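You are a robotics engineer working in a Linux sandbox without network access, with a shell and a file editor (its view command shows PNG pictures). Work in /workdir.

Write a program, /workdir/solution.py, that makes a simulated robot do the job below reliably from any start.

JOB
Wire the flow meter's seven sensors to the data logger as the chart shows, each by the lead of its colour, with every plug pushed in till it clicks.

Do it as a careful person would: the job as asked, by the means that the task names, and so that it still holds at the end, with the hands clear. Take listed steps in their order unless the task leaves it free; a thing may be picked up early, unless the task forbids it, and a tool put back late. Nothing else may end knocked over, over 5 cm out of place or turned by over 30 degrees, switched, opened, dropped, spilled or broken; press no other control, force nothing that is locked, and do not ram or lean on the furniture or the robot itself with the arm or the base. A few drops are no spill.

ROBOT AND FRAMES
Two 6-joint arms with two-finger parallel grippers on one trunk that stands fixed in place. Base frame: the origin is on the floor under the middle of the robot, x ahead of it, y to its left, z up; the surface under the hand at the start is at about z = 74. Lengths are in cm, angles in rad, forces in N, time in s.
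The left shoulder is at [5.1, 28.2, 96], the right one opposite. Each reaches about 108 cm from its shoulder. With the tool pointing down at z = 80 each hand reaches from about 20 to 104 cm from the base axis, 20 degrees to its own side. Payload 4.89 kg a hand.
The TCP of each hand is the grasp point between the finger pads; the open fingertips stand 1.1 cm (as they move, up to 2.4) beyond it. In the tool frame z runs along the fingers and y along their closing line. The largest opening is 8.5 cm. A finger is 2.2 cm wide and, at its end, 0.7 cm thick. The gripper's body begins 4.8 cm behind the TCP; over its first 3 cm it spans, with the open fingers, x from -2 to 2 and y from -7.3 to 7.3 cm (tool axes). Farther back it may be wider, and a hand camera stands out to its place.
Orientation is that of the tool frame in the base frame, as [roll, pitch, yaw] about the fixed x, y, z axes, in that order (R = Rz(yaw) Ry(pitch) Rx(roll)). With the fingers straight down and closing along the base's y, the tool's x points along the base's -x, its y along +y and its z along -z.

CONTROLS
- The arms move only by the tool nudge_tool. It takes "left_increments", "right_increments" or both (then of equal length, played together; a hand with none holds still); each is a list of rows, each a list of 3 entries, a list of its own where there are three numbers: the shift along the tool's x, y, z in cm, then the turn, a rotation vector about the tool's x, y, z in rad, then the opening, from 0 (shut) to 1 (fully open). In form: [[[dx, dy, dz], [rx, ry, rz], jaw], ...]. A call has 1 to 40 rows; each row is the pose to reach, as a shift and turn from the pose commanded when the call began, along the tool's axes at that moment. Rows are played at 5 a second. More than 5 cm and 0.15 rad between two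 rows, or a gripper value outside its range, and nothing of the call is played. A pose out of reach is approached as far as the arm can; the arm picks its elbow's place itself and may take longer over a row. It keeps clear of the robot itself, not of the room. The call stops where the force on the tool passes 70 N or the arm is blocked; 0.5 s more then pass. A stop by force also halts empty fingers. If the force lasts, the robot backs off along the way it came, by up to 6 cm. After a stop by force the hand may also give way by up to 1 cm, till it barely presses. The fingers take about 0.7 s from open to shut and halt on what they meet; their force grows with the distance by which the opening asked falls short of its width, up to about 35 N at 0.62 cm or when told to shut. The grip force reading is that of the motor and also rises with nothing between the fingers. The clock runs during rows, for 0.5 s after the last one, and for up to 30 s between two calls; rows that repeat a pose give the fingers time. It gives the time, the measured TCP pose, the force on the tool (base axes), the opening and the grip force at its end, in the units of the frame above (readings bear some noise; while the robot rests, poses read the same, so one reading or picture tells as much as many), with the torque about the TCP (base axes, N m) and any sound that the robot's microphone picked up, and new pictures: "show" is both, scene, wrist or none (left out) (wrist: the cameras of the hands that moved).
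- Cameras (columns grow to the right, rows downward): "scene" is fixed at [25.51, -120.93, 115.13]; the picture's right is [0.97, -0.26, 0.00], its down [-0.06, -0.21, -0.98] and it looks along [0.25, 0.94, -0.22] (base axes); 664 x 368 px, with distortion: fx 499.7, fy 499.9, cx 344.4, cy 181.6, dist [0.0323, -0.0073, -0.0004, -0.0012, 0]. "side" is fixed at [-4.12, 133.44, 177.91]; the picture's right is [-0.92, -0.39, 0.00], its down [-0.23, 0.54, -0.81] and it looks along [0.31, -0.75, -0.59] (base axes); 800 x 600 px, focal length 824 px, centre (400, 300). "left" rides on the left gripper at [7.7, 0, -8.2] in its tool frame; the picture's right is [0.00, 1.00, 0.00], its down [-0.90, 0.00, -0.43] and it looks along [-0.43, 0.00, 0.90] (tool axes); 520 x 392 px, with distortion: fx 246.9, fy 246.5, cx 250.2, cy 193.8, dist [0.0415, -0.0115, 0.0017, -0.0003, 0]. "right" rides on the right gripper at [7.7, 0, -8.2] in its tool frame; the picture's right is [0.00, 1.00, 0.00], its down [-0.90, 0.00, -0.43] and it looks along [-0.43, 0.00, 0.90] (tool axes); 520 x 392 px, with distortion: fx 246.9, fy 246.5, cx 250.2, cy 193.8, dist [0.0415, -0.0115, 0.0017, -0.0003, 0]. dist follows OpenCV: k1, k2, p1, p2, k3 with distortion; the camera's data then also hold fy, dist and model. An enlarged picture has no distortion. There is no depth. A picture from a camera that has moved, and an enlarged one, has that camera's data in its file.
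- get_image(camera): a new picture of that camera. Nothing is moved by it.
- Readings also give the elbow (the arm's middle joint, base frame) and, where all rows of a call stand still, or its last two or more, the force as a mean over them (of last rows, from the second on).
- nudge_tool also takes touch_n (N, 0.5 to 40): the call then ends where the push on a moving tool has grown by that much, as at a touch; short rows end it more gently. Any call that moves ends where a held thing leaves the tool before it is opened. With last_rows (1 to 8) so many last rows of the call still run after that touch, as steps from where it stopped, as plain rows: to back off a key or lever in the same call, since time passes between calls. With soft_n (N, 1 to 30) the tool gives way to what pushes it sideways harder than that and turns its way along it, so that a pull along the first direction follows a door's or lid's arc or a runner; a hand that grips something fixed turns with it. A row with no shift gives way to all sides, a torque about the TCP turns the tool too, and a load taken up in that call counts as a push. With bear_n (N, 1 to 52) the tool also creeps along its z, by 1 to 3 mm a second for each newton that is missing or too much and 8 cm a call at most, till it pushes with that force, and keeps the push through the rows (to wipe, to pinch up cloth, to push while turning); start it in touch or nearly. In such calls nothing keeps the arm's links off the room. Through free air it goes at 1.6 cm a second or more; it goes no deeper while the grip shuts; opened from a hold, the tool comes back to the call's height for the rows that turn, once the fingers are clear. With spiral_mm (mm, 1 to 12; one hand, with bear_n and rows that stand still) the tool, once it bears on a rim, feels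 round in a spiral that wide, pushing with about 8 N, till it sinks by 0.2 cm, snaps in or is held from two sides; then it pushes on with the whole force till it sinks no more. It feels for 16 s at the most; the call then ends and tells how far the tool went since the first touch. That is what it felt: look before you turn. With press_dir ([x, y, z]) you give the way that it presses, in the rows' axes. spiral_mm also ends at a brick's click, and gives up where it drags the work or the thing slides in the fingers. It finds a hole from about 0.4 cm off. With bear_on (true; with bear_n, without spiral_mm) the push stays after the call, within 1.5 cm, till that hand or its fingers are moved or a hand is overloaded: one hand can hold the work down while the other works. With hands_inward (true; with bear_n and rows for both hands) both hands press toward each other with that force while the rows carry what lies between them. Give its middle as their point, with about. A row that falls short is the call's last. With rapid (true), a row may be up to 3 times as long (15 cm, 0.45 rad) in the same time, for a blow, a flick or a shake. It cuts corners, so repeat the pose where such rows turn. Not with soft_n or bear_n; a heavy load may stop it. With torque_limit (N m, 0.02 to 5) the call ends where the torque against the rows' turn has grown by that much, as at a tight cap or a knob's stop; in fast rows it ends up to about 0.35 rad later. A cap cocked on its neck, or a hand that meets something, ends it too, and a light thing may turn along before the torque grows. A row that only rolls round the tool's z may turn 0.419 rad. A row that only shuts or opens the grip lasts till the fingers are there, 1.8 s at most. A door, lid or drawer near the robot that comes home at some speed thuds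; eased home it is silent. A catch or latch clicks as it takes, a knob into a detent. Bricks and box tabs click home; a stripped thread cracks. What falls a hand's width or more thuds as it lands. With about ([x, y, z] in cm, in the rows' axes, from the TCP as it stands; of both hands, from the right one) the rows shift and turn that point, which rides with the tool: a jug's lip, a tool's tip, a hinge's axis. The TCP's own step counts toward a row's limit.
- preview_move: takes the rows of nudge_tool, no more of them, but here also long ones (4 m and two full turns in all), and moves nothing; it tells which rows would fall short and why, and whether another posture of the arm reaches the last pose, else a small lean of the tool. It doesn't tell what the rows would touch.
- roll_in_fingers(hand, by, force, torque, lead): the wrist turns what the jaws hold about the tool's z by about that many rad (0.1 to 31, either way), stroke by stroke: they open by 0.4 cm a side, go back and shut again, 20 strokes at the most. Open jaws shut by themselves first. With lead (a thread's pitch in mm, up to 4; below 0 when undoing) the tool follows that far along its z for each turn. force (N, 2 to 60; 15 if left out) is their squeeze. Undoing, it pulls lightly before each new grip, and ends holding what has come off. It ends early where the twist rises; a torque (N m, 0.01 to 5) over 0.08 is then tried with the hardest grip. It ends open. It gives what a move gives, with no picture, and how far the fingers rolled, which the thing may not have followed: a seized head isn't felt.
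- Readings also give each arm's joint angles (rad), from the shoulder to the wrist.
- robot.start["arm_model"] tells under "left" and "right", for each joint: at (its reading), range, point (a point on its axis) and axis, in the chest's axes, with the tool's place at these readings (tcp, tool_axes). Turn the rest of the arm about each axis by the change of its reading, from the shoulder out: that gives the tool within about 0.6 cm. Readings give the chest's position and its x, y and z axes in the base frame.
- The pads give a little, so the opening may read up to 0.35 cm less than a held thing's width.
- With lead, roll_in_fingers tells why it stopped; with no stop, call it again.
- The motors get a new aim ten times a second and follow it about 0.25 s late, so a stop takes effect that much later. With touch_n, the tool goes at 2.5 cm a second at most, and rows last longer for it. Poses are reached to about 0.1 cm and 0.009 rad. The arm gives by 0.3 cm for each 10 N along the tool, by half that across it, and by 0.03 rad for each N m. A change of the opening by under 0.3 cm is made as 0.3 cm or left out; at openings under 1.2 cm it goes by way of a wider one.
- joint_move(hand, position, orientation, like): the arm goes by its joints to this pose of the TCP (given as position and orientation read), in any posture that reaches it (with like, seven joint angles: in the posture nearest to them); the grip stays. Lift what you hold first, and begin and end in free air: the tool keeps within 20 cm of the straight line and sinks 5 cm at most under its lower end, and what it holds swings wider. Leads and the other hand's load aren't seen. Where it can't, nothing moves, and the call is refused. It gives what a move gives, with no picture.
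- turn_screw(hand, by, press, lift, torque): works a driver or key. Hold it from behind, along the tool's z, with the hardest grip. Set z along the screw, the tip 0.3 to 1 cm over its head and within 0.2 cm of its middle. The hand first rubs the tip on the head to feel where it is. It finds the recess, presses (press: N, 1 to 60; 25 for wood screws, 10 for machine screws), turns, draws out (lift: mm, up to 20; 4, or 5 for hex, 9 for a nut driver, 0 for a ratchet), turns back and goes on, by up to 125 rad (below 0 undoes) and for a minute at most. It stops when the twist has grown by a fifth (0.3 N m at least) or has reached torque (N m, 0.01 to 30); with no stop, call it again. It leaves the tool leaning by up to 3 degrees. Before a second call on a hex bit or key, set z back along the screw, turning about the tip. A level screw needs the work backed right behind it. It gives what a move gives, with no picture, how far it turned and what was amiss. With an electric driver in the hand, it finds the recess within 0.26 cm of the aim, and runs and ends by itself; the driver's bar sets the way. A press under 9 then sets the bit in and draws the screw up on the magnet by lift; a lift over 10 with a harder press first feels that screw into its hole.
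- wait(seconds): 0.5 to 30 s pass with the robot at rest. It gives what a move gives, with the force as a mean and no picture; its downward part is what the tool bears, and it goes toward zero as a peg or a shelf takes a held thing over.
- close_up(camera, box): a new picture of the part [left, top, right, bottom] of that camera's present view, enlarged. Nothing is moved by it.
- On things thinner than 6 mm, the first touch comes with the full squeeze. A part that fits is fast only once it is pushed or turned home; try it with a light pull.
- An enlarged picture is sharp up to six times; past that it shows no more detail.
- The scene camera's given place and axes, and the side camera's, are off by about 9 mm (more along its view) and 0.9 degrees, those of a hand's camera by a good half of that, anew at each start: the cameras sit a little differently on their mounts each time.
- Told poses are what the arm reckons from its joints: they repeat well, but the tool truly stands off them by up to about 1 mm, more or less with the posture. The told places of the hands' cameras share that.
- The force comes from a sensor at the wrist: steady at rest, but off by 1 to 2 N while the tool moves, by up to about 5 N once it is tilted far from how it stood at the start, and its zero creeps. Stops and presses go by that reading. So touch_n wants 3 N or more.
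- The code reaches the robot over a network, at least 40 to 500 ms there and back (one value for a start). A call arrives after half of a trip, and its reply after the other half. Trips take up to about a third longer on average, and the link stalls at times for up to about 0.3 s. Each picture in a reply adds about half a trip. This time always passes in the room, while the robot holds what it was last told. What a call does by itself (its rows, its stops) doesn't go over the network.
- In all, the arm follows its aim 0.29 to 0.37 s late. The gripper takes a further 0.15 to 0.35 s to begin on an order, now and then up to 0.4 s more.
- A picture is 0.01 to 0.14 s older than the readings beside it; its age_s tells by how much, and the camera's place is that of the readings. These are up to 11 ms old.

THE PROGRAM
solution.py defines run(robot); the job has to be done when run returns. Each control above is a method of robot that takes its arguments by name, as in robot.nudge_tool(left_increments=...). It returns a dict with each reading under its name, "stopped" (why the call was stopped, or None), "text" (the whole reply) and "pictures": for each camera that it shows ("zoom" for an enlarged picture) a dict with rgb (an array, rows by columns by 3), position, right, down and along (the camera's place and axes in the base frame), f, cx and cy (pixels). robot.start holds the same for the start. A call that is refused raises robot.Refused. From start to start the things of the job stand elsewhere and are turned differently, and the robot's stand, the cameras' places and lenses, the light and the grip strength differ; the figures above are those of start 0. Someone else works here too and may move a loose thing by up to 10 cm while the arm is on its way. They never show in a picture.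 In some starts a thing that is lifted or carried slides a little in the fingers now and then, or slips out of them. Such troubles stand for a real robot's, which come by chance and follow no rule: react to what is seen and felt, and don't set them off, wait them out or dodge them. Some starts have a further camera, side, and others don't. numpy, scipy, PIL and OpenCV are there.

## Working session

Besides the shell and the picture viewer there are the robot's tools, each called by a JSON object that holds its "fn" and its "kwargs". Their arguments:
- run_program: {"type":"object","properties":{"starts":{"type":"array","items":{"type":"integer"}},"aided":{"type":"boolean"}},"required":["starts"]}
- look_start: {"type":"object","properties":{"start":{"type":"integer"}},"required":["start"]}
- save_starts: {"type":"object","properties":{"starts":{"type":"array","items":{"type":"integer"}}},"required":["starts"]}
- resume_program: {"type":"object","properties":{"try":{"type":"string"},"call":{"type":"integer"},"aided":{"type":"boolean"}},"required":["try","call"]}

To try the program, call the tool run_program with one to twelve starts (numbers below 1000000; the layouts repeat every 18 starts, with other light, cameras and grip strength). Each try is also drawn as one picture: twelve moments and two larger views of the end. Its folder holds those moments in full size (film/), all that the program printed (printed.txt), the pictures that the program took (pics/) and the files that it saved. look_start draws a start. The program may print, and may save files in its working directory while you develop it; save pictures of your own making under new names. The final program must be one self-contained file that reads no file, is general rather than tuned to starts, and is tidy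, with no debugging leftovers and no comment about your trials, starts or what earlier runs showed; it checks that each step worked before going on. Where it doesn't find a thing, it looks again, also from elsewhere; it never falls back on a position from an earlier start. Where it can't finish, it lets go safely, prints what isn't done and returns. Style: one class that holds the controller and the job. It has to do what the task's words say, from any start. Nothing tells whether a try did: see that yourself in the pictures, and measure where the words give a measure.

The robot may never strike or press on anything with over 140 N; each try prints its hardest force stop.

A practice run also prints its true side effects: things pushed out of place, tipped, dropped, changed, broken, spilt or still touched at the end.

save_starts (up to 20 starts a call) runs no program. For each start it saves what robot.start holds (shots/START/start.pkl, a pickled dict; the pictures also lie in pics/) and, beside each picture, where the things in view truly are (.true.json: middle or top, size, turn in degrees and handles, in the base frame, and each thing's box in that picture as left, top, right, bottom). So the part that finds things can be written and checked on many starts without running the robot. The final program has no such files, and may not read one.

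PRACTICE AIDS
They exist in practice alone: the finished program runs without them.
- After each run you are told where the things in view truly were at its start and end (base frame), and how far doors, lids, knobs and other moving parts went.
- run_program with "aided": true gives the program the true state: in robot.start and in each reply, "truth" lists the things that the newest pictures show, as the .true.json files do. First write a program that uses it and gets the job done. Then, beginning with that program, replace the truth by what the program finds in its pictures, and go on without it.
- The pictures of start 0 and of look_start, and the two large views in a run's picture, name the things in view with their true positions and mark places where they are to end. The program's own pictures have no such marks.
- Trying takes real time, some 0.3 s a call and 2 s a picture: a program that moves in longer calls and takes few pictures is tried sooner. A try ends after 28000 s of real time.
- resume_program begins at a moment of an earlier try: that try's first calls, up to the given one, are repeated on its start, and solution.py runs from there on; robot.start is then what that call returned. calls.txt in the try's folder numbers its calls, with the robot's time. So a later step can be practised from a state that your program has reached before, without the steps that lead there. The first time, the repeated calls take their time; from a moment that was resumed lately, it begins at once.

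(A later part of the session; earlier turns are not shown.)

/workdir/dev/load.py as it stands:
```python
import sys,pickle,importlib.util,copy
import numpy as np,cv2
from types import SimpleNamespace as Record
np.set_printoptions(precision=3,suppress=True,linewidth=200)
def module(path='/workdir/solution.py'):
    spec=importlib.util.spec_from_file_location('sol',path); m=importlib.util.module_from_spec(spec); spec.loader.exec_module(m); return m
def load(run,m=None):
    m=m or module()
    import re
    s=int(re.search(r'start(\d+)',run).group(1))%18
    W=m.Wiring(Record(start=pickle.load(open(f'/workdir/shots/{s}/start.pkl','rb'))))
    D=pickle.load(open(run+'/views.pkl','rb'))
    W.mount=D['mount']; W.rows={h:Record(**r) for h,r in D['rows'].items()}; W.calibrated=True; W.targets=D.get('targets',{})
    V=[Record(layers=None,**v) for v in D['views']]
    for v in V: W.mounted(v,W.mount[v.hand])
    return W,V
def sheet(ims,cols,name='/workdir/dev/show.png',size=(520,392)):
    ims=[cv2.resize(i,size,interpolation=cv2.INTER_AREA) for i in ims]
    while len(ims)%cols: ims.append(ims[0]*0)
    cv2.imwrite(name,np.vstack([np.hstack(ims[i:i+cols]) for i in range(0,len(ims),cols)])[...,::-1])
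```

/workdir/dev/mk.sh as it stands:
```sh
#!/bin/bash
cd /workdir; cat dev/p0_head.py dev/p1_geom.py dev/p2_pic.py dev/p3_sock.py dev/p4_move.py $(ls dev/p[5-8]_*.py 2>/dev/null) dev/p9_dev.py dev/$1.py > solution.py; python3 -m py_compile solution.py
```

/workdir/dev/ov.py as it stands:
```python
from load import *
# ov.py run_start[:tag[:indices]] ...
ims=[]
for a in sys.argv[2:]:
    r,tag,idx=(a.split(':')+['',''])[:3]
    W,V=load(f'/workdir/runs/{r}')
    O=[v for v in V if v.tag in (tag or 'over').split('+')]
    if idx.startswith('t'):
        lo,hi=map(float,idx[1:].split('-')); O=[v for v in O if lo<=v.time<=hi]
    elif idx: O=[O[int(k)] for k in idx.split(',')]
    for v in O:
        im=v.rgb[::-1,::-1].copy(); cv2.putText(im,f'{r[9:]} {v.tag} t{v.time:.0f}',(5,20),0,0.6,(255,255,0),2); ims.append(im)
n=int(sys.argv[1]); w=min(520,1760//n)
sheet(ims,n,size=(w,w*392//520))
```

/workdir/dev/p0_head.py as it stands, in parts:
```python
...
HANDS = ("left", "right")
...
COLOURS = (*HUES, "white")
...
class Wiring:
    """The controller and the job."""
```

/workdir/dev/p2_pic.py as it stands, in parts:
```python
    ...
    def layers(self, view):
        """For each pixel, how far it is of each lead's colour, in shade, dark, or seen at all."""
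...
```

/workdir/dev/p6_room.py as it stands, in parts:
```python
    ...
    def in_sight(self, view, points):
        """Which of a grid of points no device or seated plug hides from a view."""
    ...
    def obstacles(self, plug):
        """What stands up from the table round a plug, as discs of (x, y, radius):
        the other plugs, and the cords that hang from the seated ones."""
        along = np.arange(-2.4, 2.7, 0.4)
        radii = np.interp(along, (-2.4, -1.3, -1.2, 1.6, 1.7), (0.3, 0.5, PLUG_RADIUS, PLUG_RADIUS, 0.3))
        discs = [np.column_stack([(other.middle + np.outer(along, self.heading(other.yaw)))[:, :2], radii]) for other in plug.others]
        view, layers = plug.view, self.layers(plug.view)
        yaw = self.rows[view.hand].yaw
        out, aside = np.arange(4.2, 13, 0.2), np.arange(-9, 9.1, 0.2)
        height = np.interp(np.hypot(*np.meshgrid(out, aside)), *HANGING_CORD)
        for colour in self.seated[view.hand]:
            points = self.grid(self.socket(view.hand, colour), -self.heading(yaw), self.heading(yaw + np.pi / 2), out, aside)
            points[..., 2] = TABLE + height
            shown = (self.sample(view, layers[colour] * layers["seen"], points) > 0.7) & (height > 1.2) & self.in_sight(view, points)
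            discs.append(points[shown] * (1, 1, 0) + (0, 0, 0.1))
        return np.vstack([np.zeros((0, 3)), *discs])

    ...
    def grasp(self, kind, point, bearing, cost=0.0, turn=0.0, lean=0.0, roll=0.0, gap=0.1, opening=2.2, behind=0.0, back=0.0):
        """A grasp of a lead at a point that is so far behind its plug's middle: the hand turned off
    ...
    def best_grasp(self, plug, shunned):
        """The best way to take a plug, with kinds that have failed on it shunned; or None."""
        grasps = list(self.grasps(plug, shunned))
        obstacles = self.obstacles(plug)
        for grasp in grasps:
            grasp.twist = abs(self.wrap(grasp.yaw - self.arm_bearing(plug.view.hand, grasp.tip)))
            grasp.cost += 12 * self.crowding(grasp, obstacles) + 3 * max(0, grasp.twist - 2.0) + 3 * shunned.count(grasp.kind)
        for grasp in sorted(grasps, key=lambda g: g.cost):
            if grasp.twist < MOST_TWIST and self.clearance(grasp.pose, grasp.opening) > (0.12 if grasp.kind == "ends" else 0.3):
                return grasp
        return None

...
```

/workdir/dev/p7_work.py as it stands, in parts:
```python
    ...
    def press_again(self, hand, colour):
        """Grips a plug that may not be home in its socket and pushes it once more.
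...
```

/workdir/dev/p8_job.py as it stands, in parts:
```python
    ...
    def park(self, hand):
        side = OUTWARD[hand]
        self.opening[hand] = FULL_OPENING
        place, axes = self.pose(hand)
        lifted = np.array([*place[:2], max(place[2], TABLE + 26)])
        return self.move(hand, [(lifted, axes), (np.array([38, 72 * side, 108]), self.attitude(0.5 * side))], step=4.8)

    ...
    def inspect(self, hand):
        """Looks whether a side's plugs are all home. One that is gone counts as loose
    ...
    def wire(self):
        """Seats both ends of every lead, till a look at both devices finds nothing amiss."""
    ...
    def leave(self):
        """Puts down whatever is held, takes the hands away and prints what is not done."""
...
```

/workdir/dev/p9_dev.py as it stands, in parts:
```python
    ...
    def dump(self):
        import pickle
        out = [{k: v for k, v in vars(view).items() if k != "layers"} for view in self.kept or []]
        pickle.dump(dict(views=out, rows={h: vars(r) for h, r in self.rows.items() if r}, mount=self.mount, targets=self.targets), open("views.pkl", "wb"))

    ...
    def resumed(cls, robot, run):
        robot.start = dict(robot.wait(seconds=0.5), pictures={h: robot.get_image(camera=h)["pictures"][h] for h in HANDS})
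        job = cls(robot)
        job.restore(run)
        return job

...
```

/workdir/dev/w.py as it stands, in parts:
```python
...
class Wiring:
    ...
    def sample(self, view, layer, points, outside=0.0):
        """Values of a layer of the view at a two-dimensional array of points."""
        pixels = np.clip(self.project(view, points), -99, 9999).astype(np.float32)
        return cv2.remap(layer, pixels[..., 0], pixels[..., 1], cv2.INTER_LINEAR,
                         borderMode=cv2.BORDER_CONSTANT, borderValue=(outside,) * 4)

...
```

View /workdir/dev/show.png

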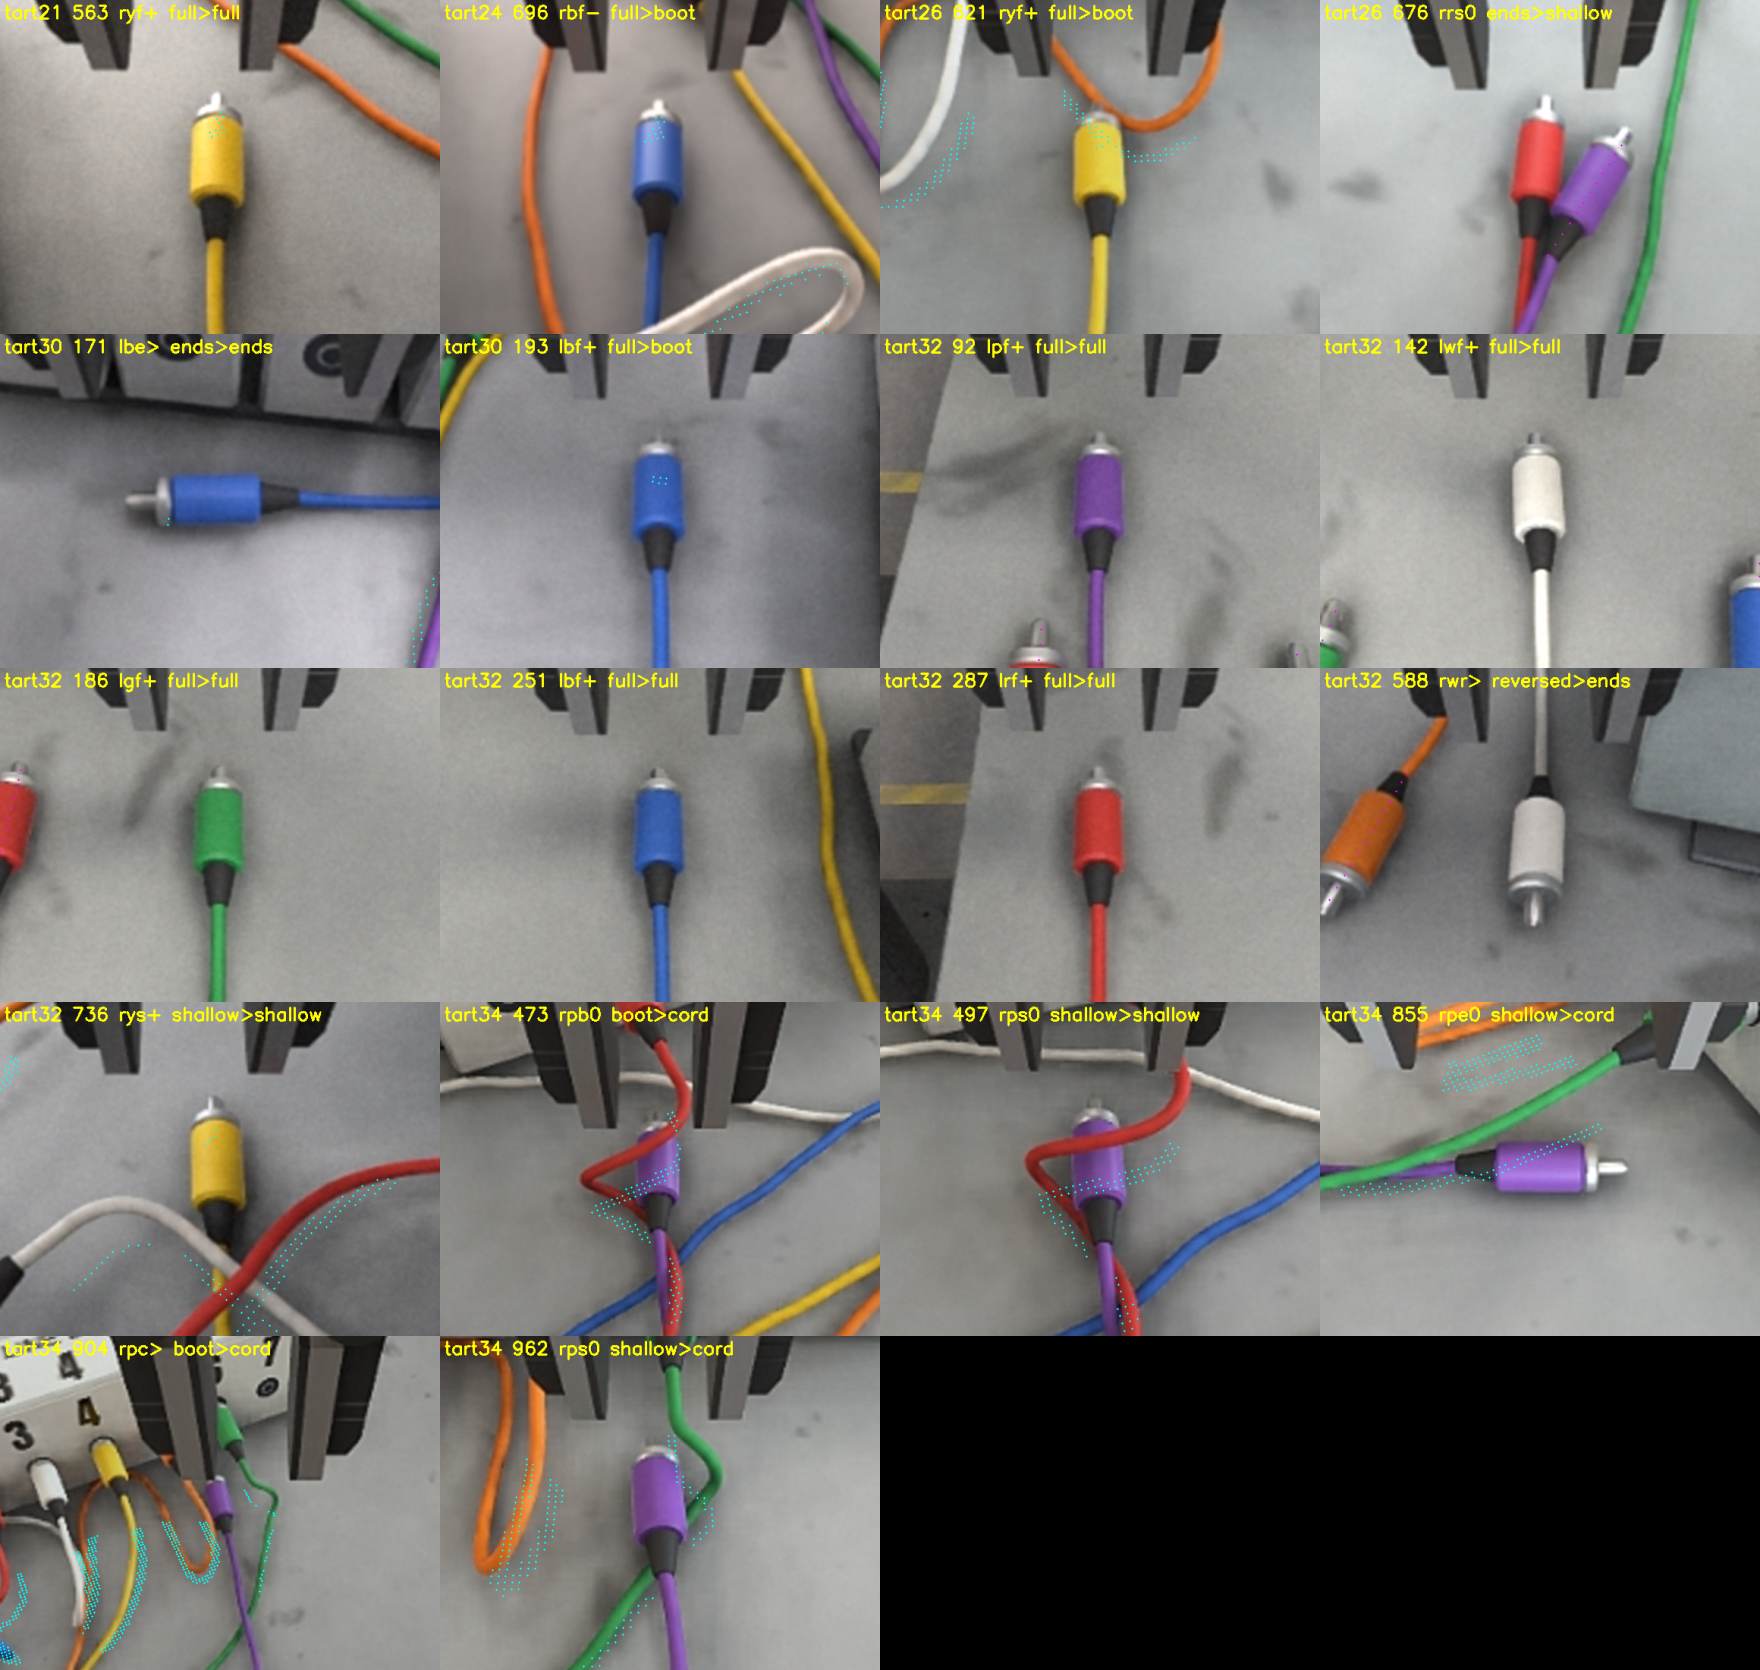

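```bash
cd /workdir/dev; python3 - <<'EOF'
def sub(f,a,b):
    s=open(f).read(); assert s.count(a)==1,(f,a,s.count(a)); open(f,'w').write(s.replace(a,b))
sub('p6_room.py','''            shown = (self.sample(view, layers[colour] * layers["seen"], points) > 0.7) & (height > 1.2) & self.in_sight(view, points)
            discs.append(points[shown] * (1, 1, 0) + (0, 0, 0.1))
''','''            blobs, _ = ndimage.label((self.sample(view, layers[colour] * layers["seen"], points) > 0.6) & self.in_sight(view, points))
            cord = (blobs > 0) & (np.bincount(blobs.ravel())[blobs] > 28)
            discs.append(points[cord & (height > 1.2)] * (1, 1, 0) + (0, 0, 0.1))
''')
sub('p6_room.py','3 * max(0, grasp.twist - 2.0)','3 * max(0, grasp.twist - 2.4)')
EOF
./mk.sh x3; python3 t29.py; python3 fake.py 013_start34 1 | tail -3 | cut -c1-600
```

```text
013_start26 676.4 rrs0 ends 9.8 -> shallow 10.1 0.0
013_start32 588.5 rwr> reversed 3.9 -> ends 4.1 0.0
013_start34 473.1 rpb0 boot 5.3 -> cord 5.6 13.0
013_start34 497.3 rps0 shallow 5.1 -> shallow 12.3 0.0
013_start34 854.9 rpe0 shallow 2.0 -> cord 5.8 14.0
013_start34 903.5 rpc> boot 4.0 -> cord 5.6 13.0
013_start34 962.3 rps0 shallow 3.5 -> cord 4.4 6.0
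013_start34 976.2 rpc> cord 4.0 -> shallow 4.1 0.0
240
lpb> lpb> lpb> los+ lbe> lpf+ lwc> lwf+ lrs> lrs> lrs> lb? lgf+ lb? lb? lb? lb? lbs> lyf+ lrf+ lb? lbc> lb? lbs+ rw? rr? rrb> rpb> rrb> rpb> rpb> rwb> rrb> rwb> rwb> rb? rbe> rbb> rbb> rys+ rbb> rrb> rof+ rbb> rwb> rg? rgf+ rps+ rrb> rwe> rbb> rrb> rwb> rbe> rrb> rwb> rbb> rrb> rwb> rbb> rrb> rwb> rbe> rrb> rwb> rbe> rrb> rwb> !rg 0.42 !rp None rrs+ rwc> rwc> rpc> rwc> rb? rbb> rbb> rbb> rpc> rpf+ rw? rbb> rwc> rbb> rbb> rwc> rbb> rwb> rwe> rbf+ rwc> rwc> rwc> rwc> !rp None rwc> rpc> rwc> rwc> rpc> rps+ rwc> rw? rwc> rwb> rwc> rwc> rwc> rwc> rwc> rwc> rwc> rwb> rw? rwb> rwc> rwe> rwc> rwb> rwc
1094
```

```bash
cd /workdir; tail -14 runs/013_start34/calls.txt | cut -c1-150; cat > dev/x6.py <<'EOF'


def run(robot):
    job = Wiring.resumed(robot, "013_start34")
    job.seated = {h: {c: True for c in COLOURS} for h in HANDS}
    job.seated["right"]["yellow"] = False
    job.seated["left"]["green"] = False
    job.pressed_again = set()
    try:
        job.wire()
        for h in HANDS:
            for c in COLOURS:
                job.press_again(h, c)
            job.inspect(h)
            job.park(h)
        job.leave()
    finally:
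        job.dump()
EOF
cd dev; ./mk.sh x6
```

```text
385 1024.8 s nudge_tool
386 1027.0 s nudge_tool
387 1029.2 s nudge_tool
388 1031.4 s nudge_tool
389 1033.6 s nudge_tool
390 1034.8 s nudge_tool
391 1036.4 s nudge_tool
392 1039.7 s nudge_tool
393 1040.0 s get_image
394 1044.2 s nudge_tool
395 1050.1 s nudge_tool
396 1050.3 s get_image
397 1054.9 s nudge_tool
398 1056.1 s nudge_tool
```

{"fn": "resume_program", "kwargs": {"try": "013_start34", "call": 398}}

```text
start 34: the program ran to its end; ended at 1418 s after 164 calls; force stops 0; side effects: none; picture: runs/015_start34/film.png
truly, at the start (base frame, cm): red lead middle [61.4, -19.4, 74.2]; red plug middle [62.1, 12.2, 74.7], turned -179.0 degrees; red plug middle [64.7, -50.9, 74.7], turned 2.0 degrees; yellow lead middle [71.0, 1.6, 74.2]; yellow plug middle [71.8, 33.6, 74.7], turned 179.0 degrees; yellow plug middle [70.6, -30.3, 74.7], turned -1.0 degrees; blue lead middle [78.1, -20.2, 74.2]; blue plug middle [81.3, 11.3, 74.7], turned 162.0 degrees; blue plug middle [78.1, -52.2, 74.7], turned 0.0 degrees; green lead middle [66.0, -12.2, 74.2]; green plug middle [67.4, 19.8, 74.7], turned 177.0 degrees; green plug middle [66.0, -44.1, 74.7], turned 7.0 degrees; white lead middle [76.6, -0.7, 74.2]; white plug middle [77.4, 31.2, 74.7], turned 178.0 degrees; white plug middle [75.8, -32.7, 74.7], turned -2.0 degrees; purple lead middle [63.3, -2.6, 74.3]
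truly, at the end (base frame, cm): red lead middle [69.8, 4.3, 75.5]; red plug middle [81.0, 26.5, 77.6], turned 93.0 degrees; red plug middle [81.0, -14.8, 77.6], turned 94.0 degrees; yellow lead middle [70.0, 0.9, 75.0]; yellow plug middle [81.0, 22.0, 77.5], turned 94.0 degrees; yellow plug middle [81.0, -22.6, 77.6], turned 93.0 degrees; blue lead middle [71.3, 2.4, 75.4]; blue plug middle [81.0, 17.5, 77.6], turned 93.0 degrees; blue plug middle [81.0, -10.9, 77.6], turned 93.0 degrees; green lead middle [69.8, -9.8, 74.9]; green plug middle [81.0, 13.0, 77.6], turned 93.0 degrees; green plug middle [80.9, -30.4, 77.5], turned 94.0 degrees; white lead middle [75.8, -5.8, 75.3]; white plug middle [81.0, 8.5, 77.6], turned 93.0 degrees; white plug middle [81.0, -18.7, 77.6], turned -92.0 degrees; purple lead middle [68.3, -17.6, 75.2]
!ry -0.01 !rg 0.45 !rw 0.16 !lg -0.12
```

```bash
cd /workdir; grep -E "^(anew|push|held|#)" runs/015_start34/trace.txt | cut -c1-135 | head -120
```

```text
# 1064.4 stands red -0.18 0.05 0.03 0.95 -0.1
# 1064.4 stands orange -0.22 0.07 -0.05 0.98 0.14
# 1064.4 stands yellow -0.17 -0.05 0.03 0.96 0.16
# 1064.4 stands green 0.28 -0.02 -0.05 0.77 0.41
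# 1064.4 stands blue -0.15 0.07 -0.01 0.9 0.34
# 1064.4 stands purple -0.17 0.02 -0.02 0.59 0.55
# 1064.4 stands white -0.01 0.04 0.04 0.71 0.35
anew r 1067.6 [78.96, -22.57, 82.78] [3.138, 0.173, -3.14] F [-0.5, 0.6, -0.1] w 2.65 0.0   
anew r 1070.9 [79.89, -22.65, 79.55] [3.138, 0.173, -3.14] F [0.1, 0.7, 0.6] w 2.65 0.0   
anew r 1072.5 [79.88, -22.61, 79.55] [-3.138, 0.169, -3.138] F [-1.2, 1.6, 0.1] w 1.4 45.0   
anew r 1074.7 [80.12, -22.57, 79.57] [-3.14, 0.131, -3.138] F [-42.4, 0.0, 8.5] w 1.4 44.9   
anew r 1077.0 [80.04, -22.59, 79.46] [3.14, 0.166, -3.136] F [-5.9, 3.3, 1.2] w 1.4 44.6   
anew r 1079.4 [78.03, -22.7, 79.55] [-3.142, 0.173, -3.138] F [0.3, 0.7, 0.4] w 1.4 45.3 pop  
# 1079.4 held yellow [-0.2  0.   1.9] [-0.99  0.    0.17] -> [-0.23 -0.02  1.91] [-0.99 -0.    0.13] 0.79
push r 1081.4 [78.63, -22.54, 79.64] [-3.14, 0.138, -3.138] F [-0.3, 0.5, 0.0] w 1.4 44.7   
push r 1083.9 [79.55, -22.58, 79.56] [3.138, 0.131, -3.138] F [1.6, 1.0, 0.6] w 1.4 44.8   stopped in row 9 (right hand): the force on 
push r 1086.1 [80.15, -22.57, 79.58] [3.141, 0.117, -3.14] F [-18.7, -0.7, 4.6] w 1.4 44.5 snap  
# 1086.1 pushed yellow 20 0.1 0.77 True
push r 1088.3 [80.2, -22.57, 79.55] [-3.14, 0.103, -3.138] F [-32.0, -1.5, 6.2] w 1.4 44.5   
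push r 1090.5 [80.17, -22.57, 79.51] [3.142, 0.122, -3.14] F [-4.2, -0.3, 1.6] w 1.4 45.1   
push r 1092.8 [80.17, -22.57, 79.51] [3.142, 0.122, -3.14] F [-0.7, 0.6, 0.3] w 2.24 0.0   
push r 1094.5 [80.13, -22.54, 83.45] [3.142, 0.122, -3.14] F [0.1, 0.5, -0.4] w 2.24 0.0   
anew r 1096.3 [78.9, -30.45, 82.7] [3.14, 0.173, -3.138] F [0.2, 1.0, 0.1] w 2.57 0.0   
anew r 1099.4 [79.91, -30.45, 79.6] [3.14, 0.173, -3.138] F [-0.5, 0.8, 0.2] w 2.57 0.0   
anew r 1101.0 [79.9, -30.41, 79.55] [3.138, 0.171, 3.138] F [-0.1, 2.9, 0.0] w 1.49 44.6   
anew r 1103.3 [80.28, -30.39, 79.57] [-3.14, 0.141, 3.14] F [-31.0, 2.1, 5.5] w 1.49 44.3   
anew r 1105.5 [80.21, -30.39, 79.53] [-3.14, 0.166, 3.14] F [-3.2, 2.7, 0.3] w 1.49 44.8   
anew r 1106.9 [80.43, -30.46, 79.55] [-3.137, 0.175, 3.14] F [-0.6, 0.7, 0.1] w 2.65 0.0   
anew r 1108.5 [80.15, -30.42, 83.41] [-3.137, 0.173, -3.141] F [0.1, 1.0, -0.2] w 2.65 0.0   
anew r 1110.6 [78.87, -18.75, 82.77] [-3.14, 0.166, 3.14] F [-0.2, 0.5, 0.3] w 2.65 0.0   
anew r 1113.8 [79.87, -18.67, 79.53] [3.135, 0.17, -3.135] F [-0.1, 0.2, 0.4] w 2.65 0.1   
anew r 1115.4 [79.87, -18.68, 79.55] [3.135, 0.169, -3.136] F [-0.1, 0.1, 0.9] w 1.4 44.9   
anew r 1117.6 [79.93, -18.66, 79.58] [3.142, 0.148, -3.138] F [-29.8, -3.1, 5.5] w 1.4 44.6   
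anew r 1119.8 [79.88, -18.68, 79.54] [3.14, 0.168, -3.138] F [-4.8, -0.8, 0.5] w 1.4 45.0   
anew r 1121.7 [79.88, -18.68, 79.55] [3.14, 0.168, -3.138] F [-0.3, 0.8, 0.0] w 2.57 0.0   
anew r 1123.5 [79.73, -18.68, 83.37] [3.14, 0.168, -3.138] F [-0.1, 0.5, -0.5] w 2.57 0.1   
anew r 1128.1 [37.88, -72.11, 107.73] [3.133, 0.002, 2.646] F [0.0, 0.7, 0.4] w 8.53 0.1   
# 1133.9 stands red -0.14 0.12 -0.02 0.92 0.23
# 1133.9 stands orange -0.1 -0.04 -0.02 0.88 0.14
# 1133.9 stands yellow -0.11 0.11 -0.04 0.9 -0.01
# 1133.9 stands green -0.25 0.09 -0.05 0.77 0.12
# 1133.9 stands blue -0.13 0.11 -0.06 0.91 -0.04
# 1133.9 stands purple -0.16 0.04 -0.03 0.62 0.15
# 1133.9 stands white -0.21 0.06 -0.08 0.78 0.27
anew l 1137.3 [79.0, 12.96, 82.79] [-3.133, 0.166, -3.138] F [0.1, -0.4, 0.0] w 2.65 0.2   
anew l 1140.5 [79.99, 12.98, 79.49] [3.141, 0.171, -3.14] F [0.3, -0.3, -0.2] w 2.65 0.0   
anew l 1141.9 [79.98, 12.98, 79.5] [3.135, 0.176, -3.14] F [0.5, 0.2, 0.1] w 1.4 45.5   
anew l 1144.2 [80.17, 12.98, 79.53] [3.129, 0.134, 3.141] F [-42.2, 5.5, 8.0] w 1.4 44.8   
anew l 1146.4 [80.09, 12.99, 79.42] [3.133, 0.169, -3.14] F [-2.6, 1.5, 0.1] w 1.4 44.5   
anew l 1148.9 [77.97, 12.98, 79.45] [-3.14, 0.176, 3.138] F [0.6, -0.5, -0.3] w 1.4 44.1 pop  
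# 1148.9 held green [-0.2  0.   1.9] [-0.99  0.    0.17] -> [-0.28  0.03  1.88] [-0.99 -0.    0.13] 0.79
push l 1150.8 [78.68, 13.0, 79.48] [-3.135, 0.131, -3.136] F [-0.1, 0.0, -0.3] w 1.4 45.3   
push l 1153.0 [79.41, 12.99, 79.51] [3.14, 0.136, -3.136] F [0.9, 0.5, -0.4] w 1.4 44.9   stopped in row 8 (left hand): the force on th
push l 1155.2 [79.79, 12.98, 79.56] [3.136, 0.121, -3.135] F [-20.1, 4.0, 2.5] w 1.4 44.6   
# 1155.2 pushed green 20 0.07 0.42 False
push l 1157.5 [80.23, 12.99, 79.54] [3.135, 0.112, -3.138] F [-31.4, 4.7, 5.0] w 1.4 44.5 snap  
# 1157.5 pushed green 32 0.07 0.84 True
push l 1159.7 [80.24, 12.99, 79.53] [3.135, 0.108, -3.138] F [-32.1, 4.7, 5.5] w 1.4 45.4   
push l 1161.9 [80.19, 12.99, 79.45] [3.138, 0.131, -3.136] F [-2.1, 1.8, 0.0] w 1.4 44.7   
push l 1163.3 [80.35, 12.89, 79.56] [-3.14, 0.138, -3.137] F [0.1, -0.2, -0.2] w 2.24 0.1   
push l 1164.9 [80.12, 12.9, 83.41] [-3.14, 0.138, -3.137] F [0.1, 0.0, -0.6] w 2.27 0.0   
push l 1170.5 [38.29, 72.04, 108.19] [3.138, 0.002, -2.644] F [-0.4, -0.4, 0.0] w 8.53 0.1   
# 1175.5 stands red -0.29 0.04 0.0 0.93 0.06
# 1175.5 stands orange -0.26 0.03 -0.05 0.99 0.15
# 1175.5 stands blue -0.17 0.06 -0.01 0.91 0.4
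# 1175.5 stands purple -0.17 0.02 -0.03 0.59 0.57
# 1175.5 stands yellow -0.12 0.07 -0.12 0.99 0.05
# 1175.5 stands green -0.16 0.05 -0.04 0.74 0.45
# 1175.5 stands white -0.04 0.04 0.06 0.73 0.37
# 1186.5 stands red -0.22 0.04 0.01 0.92 0.27
# 1186.5 stands orange -0.2 -0.07 -0.03 0.87 0.18
# 1186.5 stands yellow -0.2 -0.11 0.05 0.86 0.0
# 1186.5 stands blue -0.18 0.07 -0.05 0.93 -0.04
# 1186.5 stands purple -0.11 0.01 -0.02 0.64 0.15
# 1186.5 stands white -0.32 -0.0 -0.07 0.83 0.26
# 1186.5 stands green -0.16 0.04 -0.05 0.77 0.14
anew l 1190.4 [78.87, 26.51, 82.71] [-3.138, 0.162, -3.14] F [0.3, -0.6, -0.3] w 2.59 0.1   
anew l 1193.6 [79.99, 26.5, 79.47] [3.141, 0.174, -3.141] F [0.3, -0.4, -0.5] w 2.59 0.0   
anew l 1195.0 [79.98, 26.51, 79.47] [3.141, 0.174, -3.141] F [0.1, 0.0, -0.3] w 1.35 44.9   
anew l 1197.2 [80.05, 26.48, 79.49] [3.138, 0.148, -3.14] F [-33.1, 3.0, 6.2] w 1.35 45.3   
anew l 1199.4 [80.0, 26.5, 79.43] [3.14, 0.167, -3.14] F [-2.5, 1.4, 0.3] w 1.35 44.9   
anew l 1200.8 [80.08, 26.43, 79.44] [-3.138, 0.176, -3.14] F [0.2, 0.0, -0.4] w 2.57 0.1   
anew l 1202.5 [79.81, 26.49, 83.41] [-3.138, 0.176, -3.14] F [0.3, -0.2, -0.7] w 2.57 0.1   
anew l 1205.4 [78.88, -0.57, 82.55] [3.136, 0.168, 3.135] F [0.2, -0.1, -0.4] w 2.57 0.1   
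anew l 1208.4 [79.96, -0.48, 79.55] [3.142, 0.173, -3.138] F [0.2, -0.3, -0.2] w 2.57 0.1   
anew l 1209.8 [80.0, -0.49, 79.52] [3.142, 0.173, -3.138] F [0.2, -0.2, -0.3] w 1.4 45.1   
anew l 1212.1 [80.06, -0.5, 79.53] [3.136, 0.147, -3.14] F [-31.2, 6.2, 5.8] w 1.4 44.4   
anew l 1214.3 [80.01, -0.49, 79.48] [3.141, 0.166, -3.138] F [-6.6, 0.9, 1.1] w 1.4 44.5   
anew l 1216.1 [80.01, -0.49, 79.48] [3.141, 0.166, -3.138] F [-0.1, -0.3, -0.4] w 2.57 0.1   
anew l 1217.8 [79.93, -0.46, 83.47] [3.141, 0.166, -3.138] F [0.3, -0.4, -0.8] w 2.57 0.0   
anew l 1220.4 [78.91, 21.98, 82.66] [-3.138, 0.175, -3.137] F [0.2, -0.7, -0.3] w 2.57 0.0   
anew l 1223.7 [79.89, 21.94, 79.57] [3.14, 0.166, -3.138] F [0.4, -0.2, -0.5] w 2.57 0.1   
anew l 1225.1 [79.88, 21.97, 79.57] [3.14, 0.166, -3.137] F [-0.2, 0.7, -0.6] w 1.4 44.5   
anew l 1227.3 [79.96, 22.0, 79.55] [3.136, 0.14, -3.138] F [-29.6, 4.4, 6.9] w 1.4 44.6   
anew l 1229.6 [79.94, 22.01, 79.51] [3.138, 0.162, -3.136] F [-3.2, 1.8, 0.4] w 1.4 44.3   
anew l 1230.8 [79.99, 21.95, 79.5] [-3.14, 0.169, -3.137] F [0.1, -0.4, -0.6] w 2.57 0.0   
anew l 1232.4 [79.75, 22.0, 83.36] [-3.14, 0.169, -3.137] F [0.0, -0.4, -0.8] w 2.57 0.0   
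anew l 1234.2 [78.91, 12.9, 82.72] [3.135, 0.173, 3.136] F [0.0, -0.2, -0.6] w 2.57 0.1   
anew l 1237.5 [79.95, 12.96, 79.48] [-3.14, 0.168, -3.136] F [0.0, -0.5, -0.4] w 2.57 0.0   
anew l 1238.9 [79.94, 12.97, 79.49] [-3.14, 0.168, -3.136] F [-0.5, -0.1, -0.2] w 1.4 44.8   
anew l 1241.2 [80.04, 13.01, 79.56] [3.14, 0.141, -3.138] F [-30.2, 3.0, 4.6] w 1.4 44.4   
anew l 1243.4 [79.99, 13.03, 79.51] [-3.138, 0.161, -3.136] F [-4.2, -0.3, -0.5] w 1.4 44.5   
anew l 1244.8 [80.13, 13.04, 79.49] [-3.135, 0.169, -3.134] F [-0.3, -0.5, -0.3] w 2.57 0.1   
anew l 1246.4 [79.79, 12.98, 83.39] [-3.135, 0.169, -3.134] F [0.0, -0.2, -0.8] w 2.57 0.0   
anew l 1248.1 [78.9, 17.52, 82.75] [3.136, 0.168, -3.138] F [0.3, -0.6, -0.5] w 2.57 0.0   
anew l 1251.3 [79.97, 17.45, 79.48] [3.14, 0.173, 3.136] F [0.1, -0.6, -0.2] w 2.57 0.0   
anew l 1253.0 [79.96, 17.5, 79.48] [3.138, 0.173, 3.138] F [-0.3, 1.2, -0.5] w 1.4 45.1   
anew l 1255.2 [80.03, 17.5, 79.53] [3.14, 0.145, -3.141] F [-32.7, 4.2, 5.2] w 1.4 45.2   
anew l 1257.4 [80.0, 17.51, 79.46] [-3.14, 0.166, -3.141] F [-2.6, 1.2, -0.2] w 1.4 44.3   
anew l 1258.9 [80.06, 17.46, 79.45] [-3.14, 0.166, -3.141] F [-0.1, -0.4, -0.4] w 2.57 0.1   
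anew l 1260.5 [79.84, 17.47, 83.42] [-3.14, 0.166, -3.141] F [0.0, -0.2, -0.9] w 2.57 0.1   
anew l 1262.6 [78.9, 3.93, 82.73] [3.14, 0.176, -3.141] F [-0.2, -0.2, -0.3] w 2.57 0.1   
anew l 1265.8 [79.92, 4.01, 79.49] [-3.136, 0.172, -3.14] F [-0.1, -0.2, -0.2] w 2.57 0.0   
anew l 1267.3 [79.92, 4.01, 79.5] [-3.14, 0.164, -3.141] F [0.3, -0.4, -0.4] w 1.4 44.2   
anew l 1269.5 [80.0, 3.98, 79.5] [3.136, 0.14, 3.142] F [-33.0, 5.4, 4.8] w 1.35 45.3   
anew l 1271.8 [79.95, 4.0, 79.45] [-3.14, 0.159, 3.141] F [-3.4, -0.5, 0.1] w 1.35 44.7   
anew l 1273.2 [80.07, 4.07, 79.47] [3.14, 0.171, 3.142] F [0.1, -0.7, -0.5] w 2.57 0.1   
anew l 1274.9 [79.86, 4.04, 83.4] [3.14, 0.171, 3.142] F [-0.3, -0.5, -0.7] w 2.57 0.1   
anew l 1276.6 [78.94, 8.47, 82.72] [-3.136, 0.167, -3.14] F [0.2, -0.3, -0.6] w 2.57 0.0   
anew l 1279.8 [79.89, 8.48, 79.5] [3.138, 0.171, 3.141] F [0.0, -0.3, -0.1] w 2.57 0.0   
```

View /workdir/runs/015_start34/film.png

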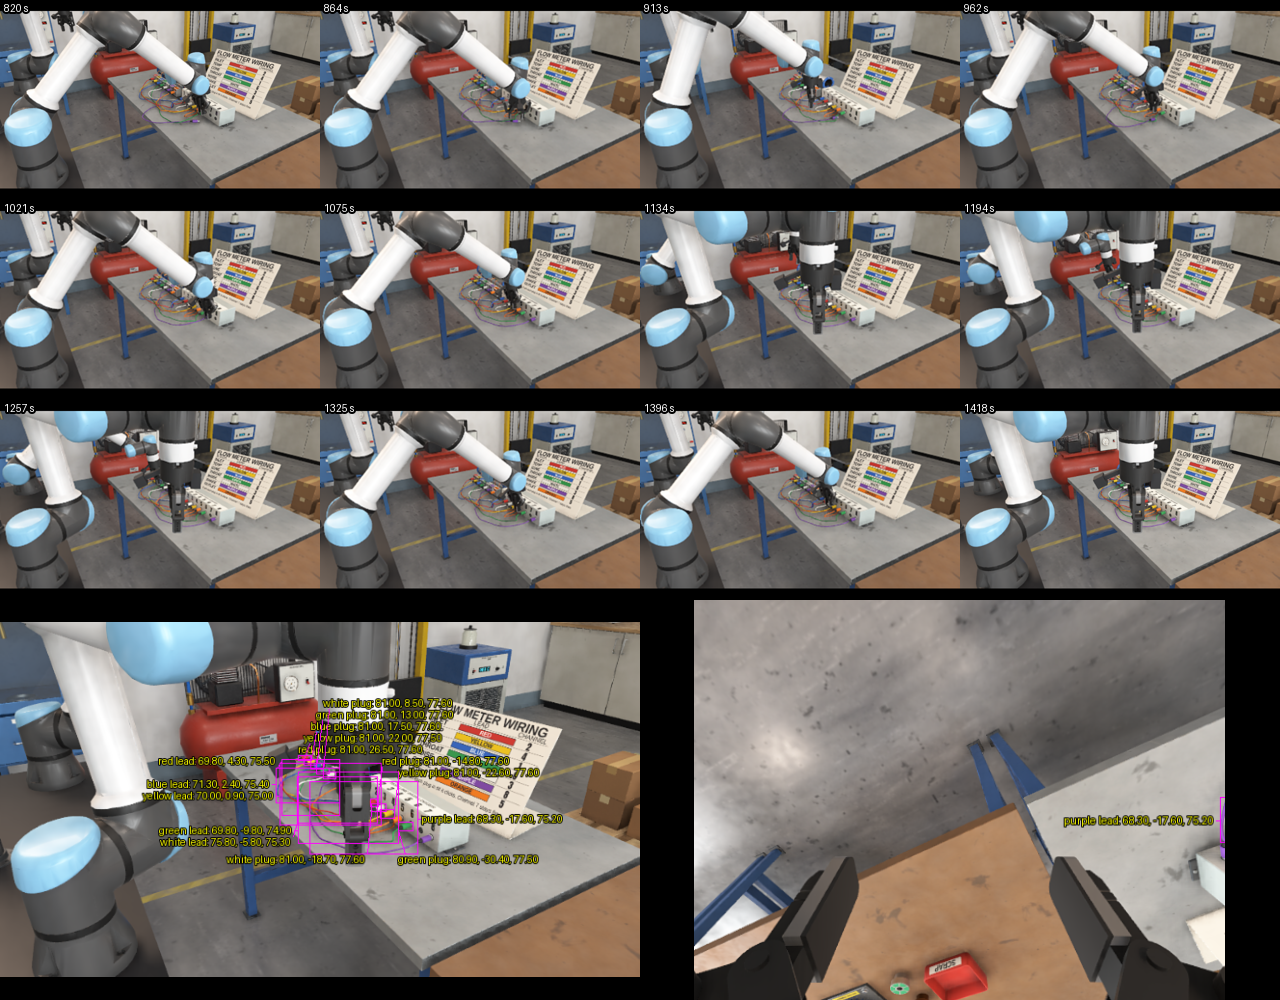

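```bash
cd /workdir; grep -h "stands green" runs/013_start34/trace.txt runs/015_start34/trace.txt; grep -E "^anew r" runs/015_start34/trace.txt | awk '$5+0<-30 && $5+0>-31' | cut -c1-130; grep -E "^(push|#|held)" runs/013_start34/trace.txt | awk '$2+0>780 && $2+0<835 || $3+0>780 && $3+0<835' | cut -c1-170; cd dev; python3 ov.py 2 015_start34:over:t1400-1420 015_start34:over:t1060-1070
```

```text
# 938.8 stands green 0.12 0.02 -0.06 0.75 0.42
# 949.1 stands green -0.16 0.08 -0.04 0.78 0.11
# 1039.7 stands green 0.09 -0.03 -0.04 0.77 0.42
# 1050.1 stands green -0.3 0.11 -0.06 0.78 0.22
# 1064.4 stands green 0.28 -0.02 -0.05 0.77 0.41
# 1133.9 stands green -0.25 0.09 -0.05 0.77 0.12
# 1175.5 stands green -0.16 0.05 -0.04 0.74 0.45
# 1186.5 stands green -0.16 0.04 -0.05 0.77 0.14
# 1292.2 stands green -0.3 0.07 -0.06 0.78 0.12
# 1408.7 stands green -0.12 0.03 -0.04 0.77 0.42
anew r 1096.3 [78.9, -30.45, 82.7] [3.14, 0.173, -3.138] F [0.2, 1.0, 0.1] w 2.57 0.0   
anew r 1099.4 [79.91, -30.45, 79.6] [3.14, 0.173, -3.138] F [-0.5, 0.8, 0.2] w 2.57 0.0   
anew r 1101.0 [79.9, -30.41, 79.55] [3.138, 0.171, 3.138] F [-0.1, 2.9, 0.0] w 1.49 44.6   
anew r 1103.3 [80.28, -30.39, 79.57] [-3.14, 0.141, 3.14] F [-31.0, 2.1, 5.5] w 1.49 44.3   
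anew r 1105.5 [80.21, -30.39, 79.53] [-3.14, 0.166, 3.14] F [-3.2, 2.7, 0.3] w 1.49 44.8   
anew r 1106.9 [80.43, -30.46, 79.55] [-3.137, 0.175, 3.14] F [-0.6, 0.7, 0.1] w 2.65 0.0   
anew r 1108.5 [80.15, -30.42, 83.41] [-3.137, 0.173, -3.141] F [0.1, 1.0, -0.2] w 2.65 0.0   
anew r 1347.7 [78.95, -30.37, 82.69] [-3.138, 0.173, -3.136] F [0.0, 0.8, 0.2] w 2.57 0.0   
anew r 1350.7 [79.87, -30.42, 79.61] [-3.136, 0.171, -3.136] F [0.0, 0.3, 0.7] w 2.57 0.0   
anew r 1352.1 [79.87, -30.39, 79.61] [3.14, 0.164, -3.137] F [-0.2, 1.8, 0.3] w 1.49 44.9   
anew r 1354.3 [80.02, -30.38, 79.57] [3.14, 0.138, -3.14] F [-31.4, 0.2, 5.2] w 1.49 44.4   
anew r 1356.6 [79.94, -30.4, 79.5] [3.138, 0.164, -3.136] F [-2.0, 2.4, 0.0] w 1.49 44.6   
anew r 1357.8 [80.04, -30.46, 79.62] [-3.14, 0.171, 3.14] F [0.5, 0.5, 0.0] w 2.65 0.0   
anew r 1359.4 [79.81, -30.44, 83.36] [-3.14, 0.171, 3.14] F [0.4, 0.5, -0.4] w 2.65 0.0   
push r 780.1 [80.39, -26.45, 79.65] [-3.138, 0.15, -3.138] F [-33.2, -1.7, 6.8] w 1.4 44.7 snap  
# 780.1 pushed orange 32 0.04 0.74 True
push r 782.3 [80.36, -26.46, 79.6] [3.14, 0.168, -3.14] F [-4.5, -0.9, -1.7] w 1.4 44.6   
push r 784.2 [80.36, -26.46, 79.6] [3.14, 0.168, -3.14] F [0.0, 0.5, 0.0] w 2.24 0.1   
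push r 785.8 [80.24, -26.43, 83.45] [3.14, 0.168, -3.14] F [-0.2, -0.1, -0.5] w 2.27 0.1   
# 789.1 plugs right [('g', [-16.7, -17.9], -1.5), ('p', [-14.2, -8.9], -0.1)]
# 794.6 take green [] ('full', 0.67, 0.0)
# 815.6 held green [-0.06  0.    2.  ] [-0.98  0.    0.18] -> [ 0.05 -0.04  1.96] [-0.99 -0.01  0.17] 0.9
push r 817.9 [78.86, -30.46, 79.61] [3.14, 0.174, -3.137] F [-0.9, 0.5, -0.1] w 1.4 44.2   
push r 820.2 [79.66, -30.38, 79.62] [3.14, 0.174, -3.137] F [0.4, 0.8, -0.6] w 1.4 44.3   stopped in row 8 (right hand): the force on the tool changed by as much as was a
push r 822.4 [80.33, -30.37, 79.65] [3.142, 0.163, -3.138] F [-12.6, -1.5, 2.2] w 1.4 44.7 snap  
# 822.4 pushed green 20 0.1 0.75 True
push r 824.6 [80.31, -30.38, 79.63] [3.14, 0.173, -3.136] F [-0.7, 0.2, -0.1] w 1.4 44.6   
push r 826.0 [80.35, -30.29, 79.63] [3.14, 0.173, -3.136] F [-0.6, 0.5, 0.2] w 2.24 0.1   
push r 827.6 [80.09, -30.37, 83.48] [3.14, 0.173, -3.136] F [-0.1, 0.5, -0.2] w 2.27 0.1   
# 830.6 plugs right [('p', [-7.1, -6.7], -0.5)]
```

View /workdir/dev/show.png

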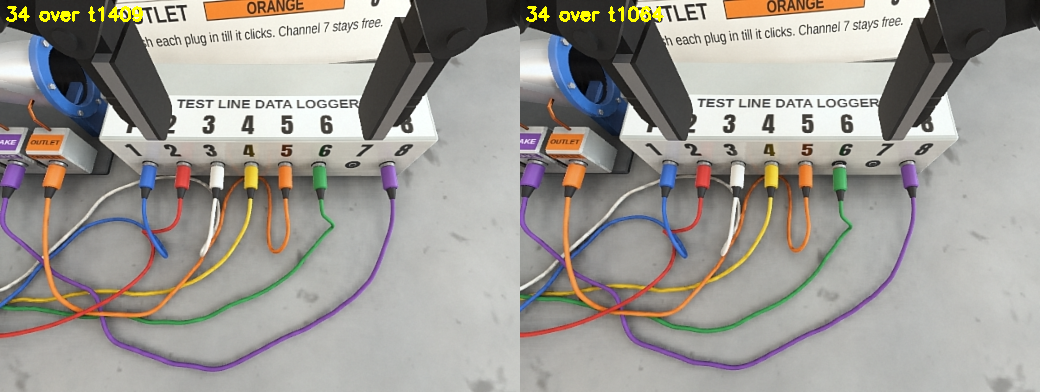

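```bash
cd /workdir/dev; ./mk.sh x3
```

```text
(no output)
```

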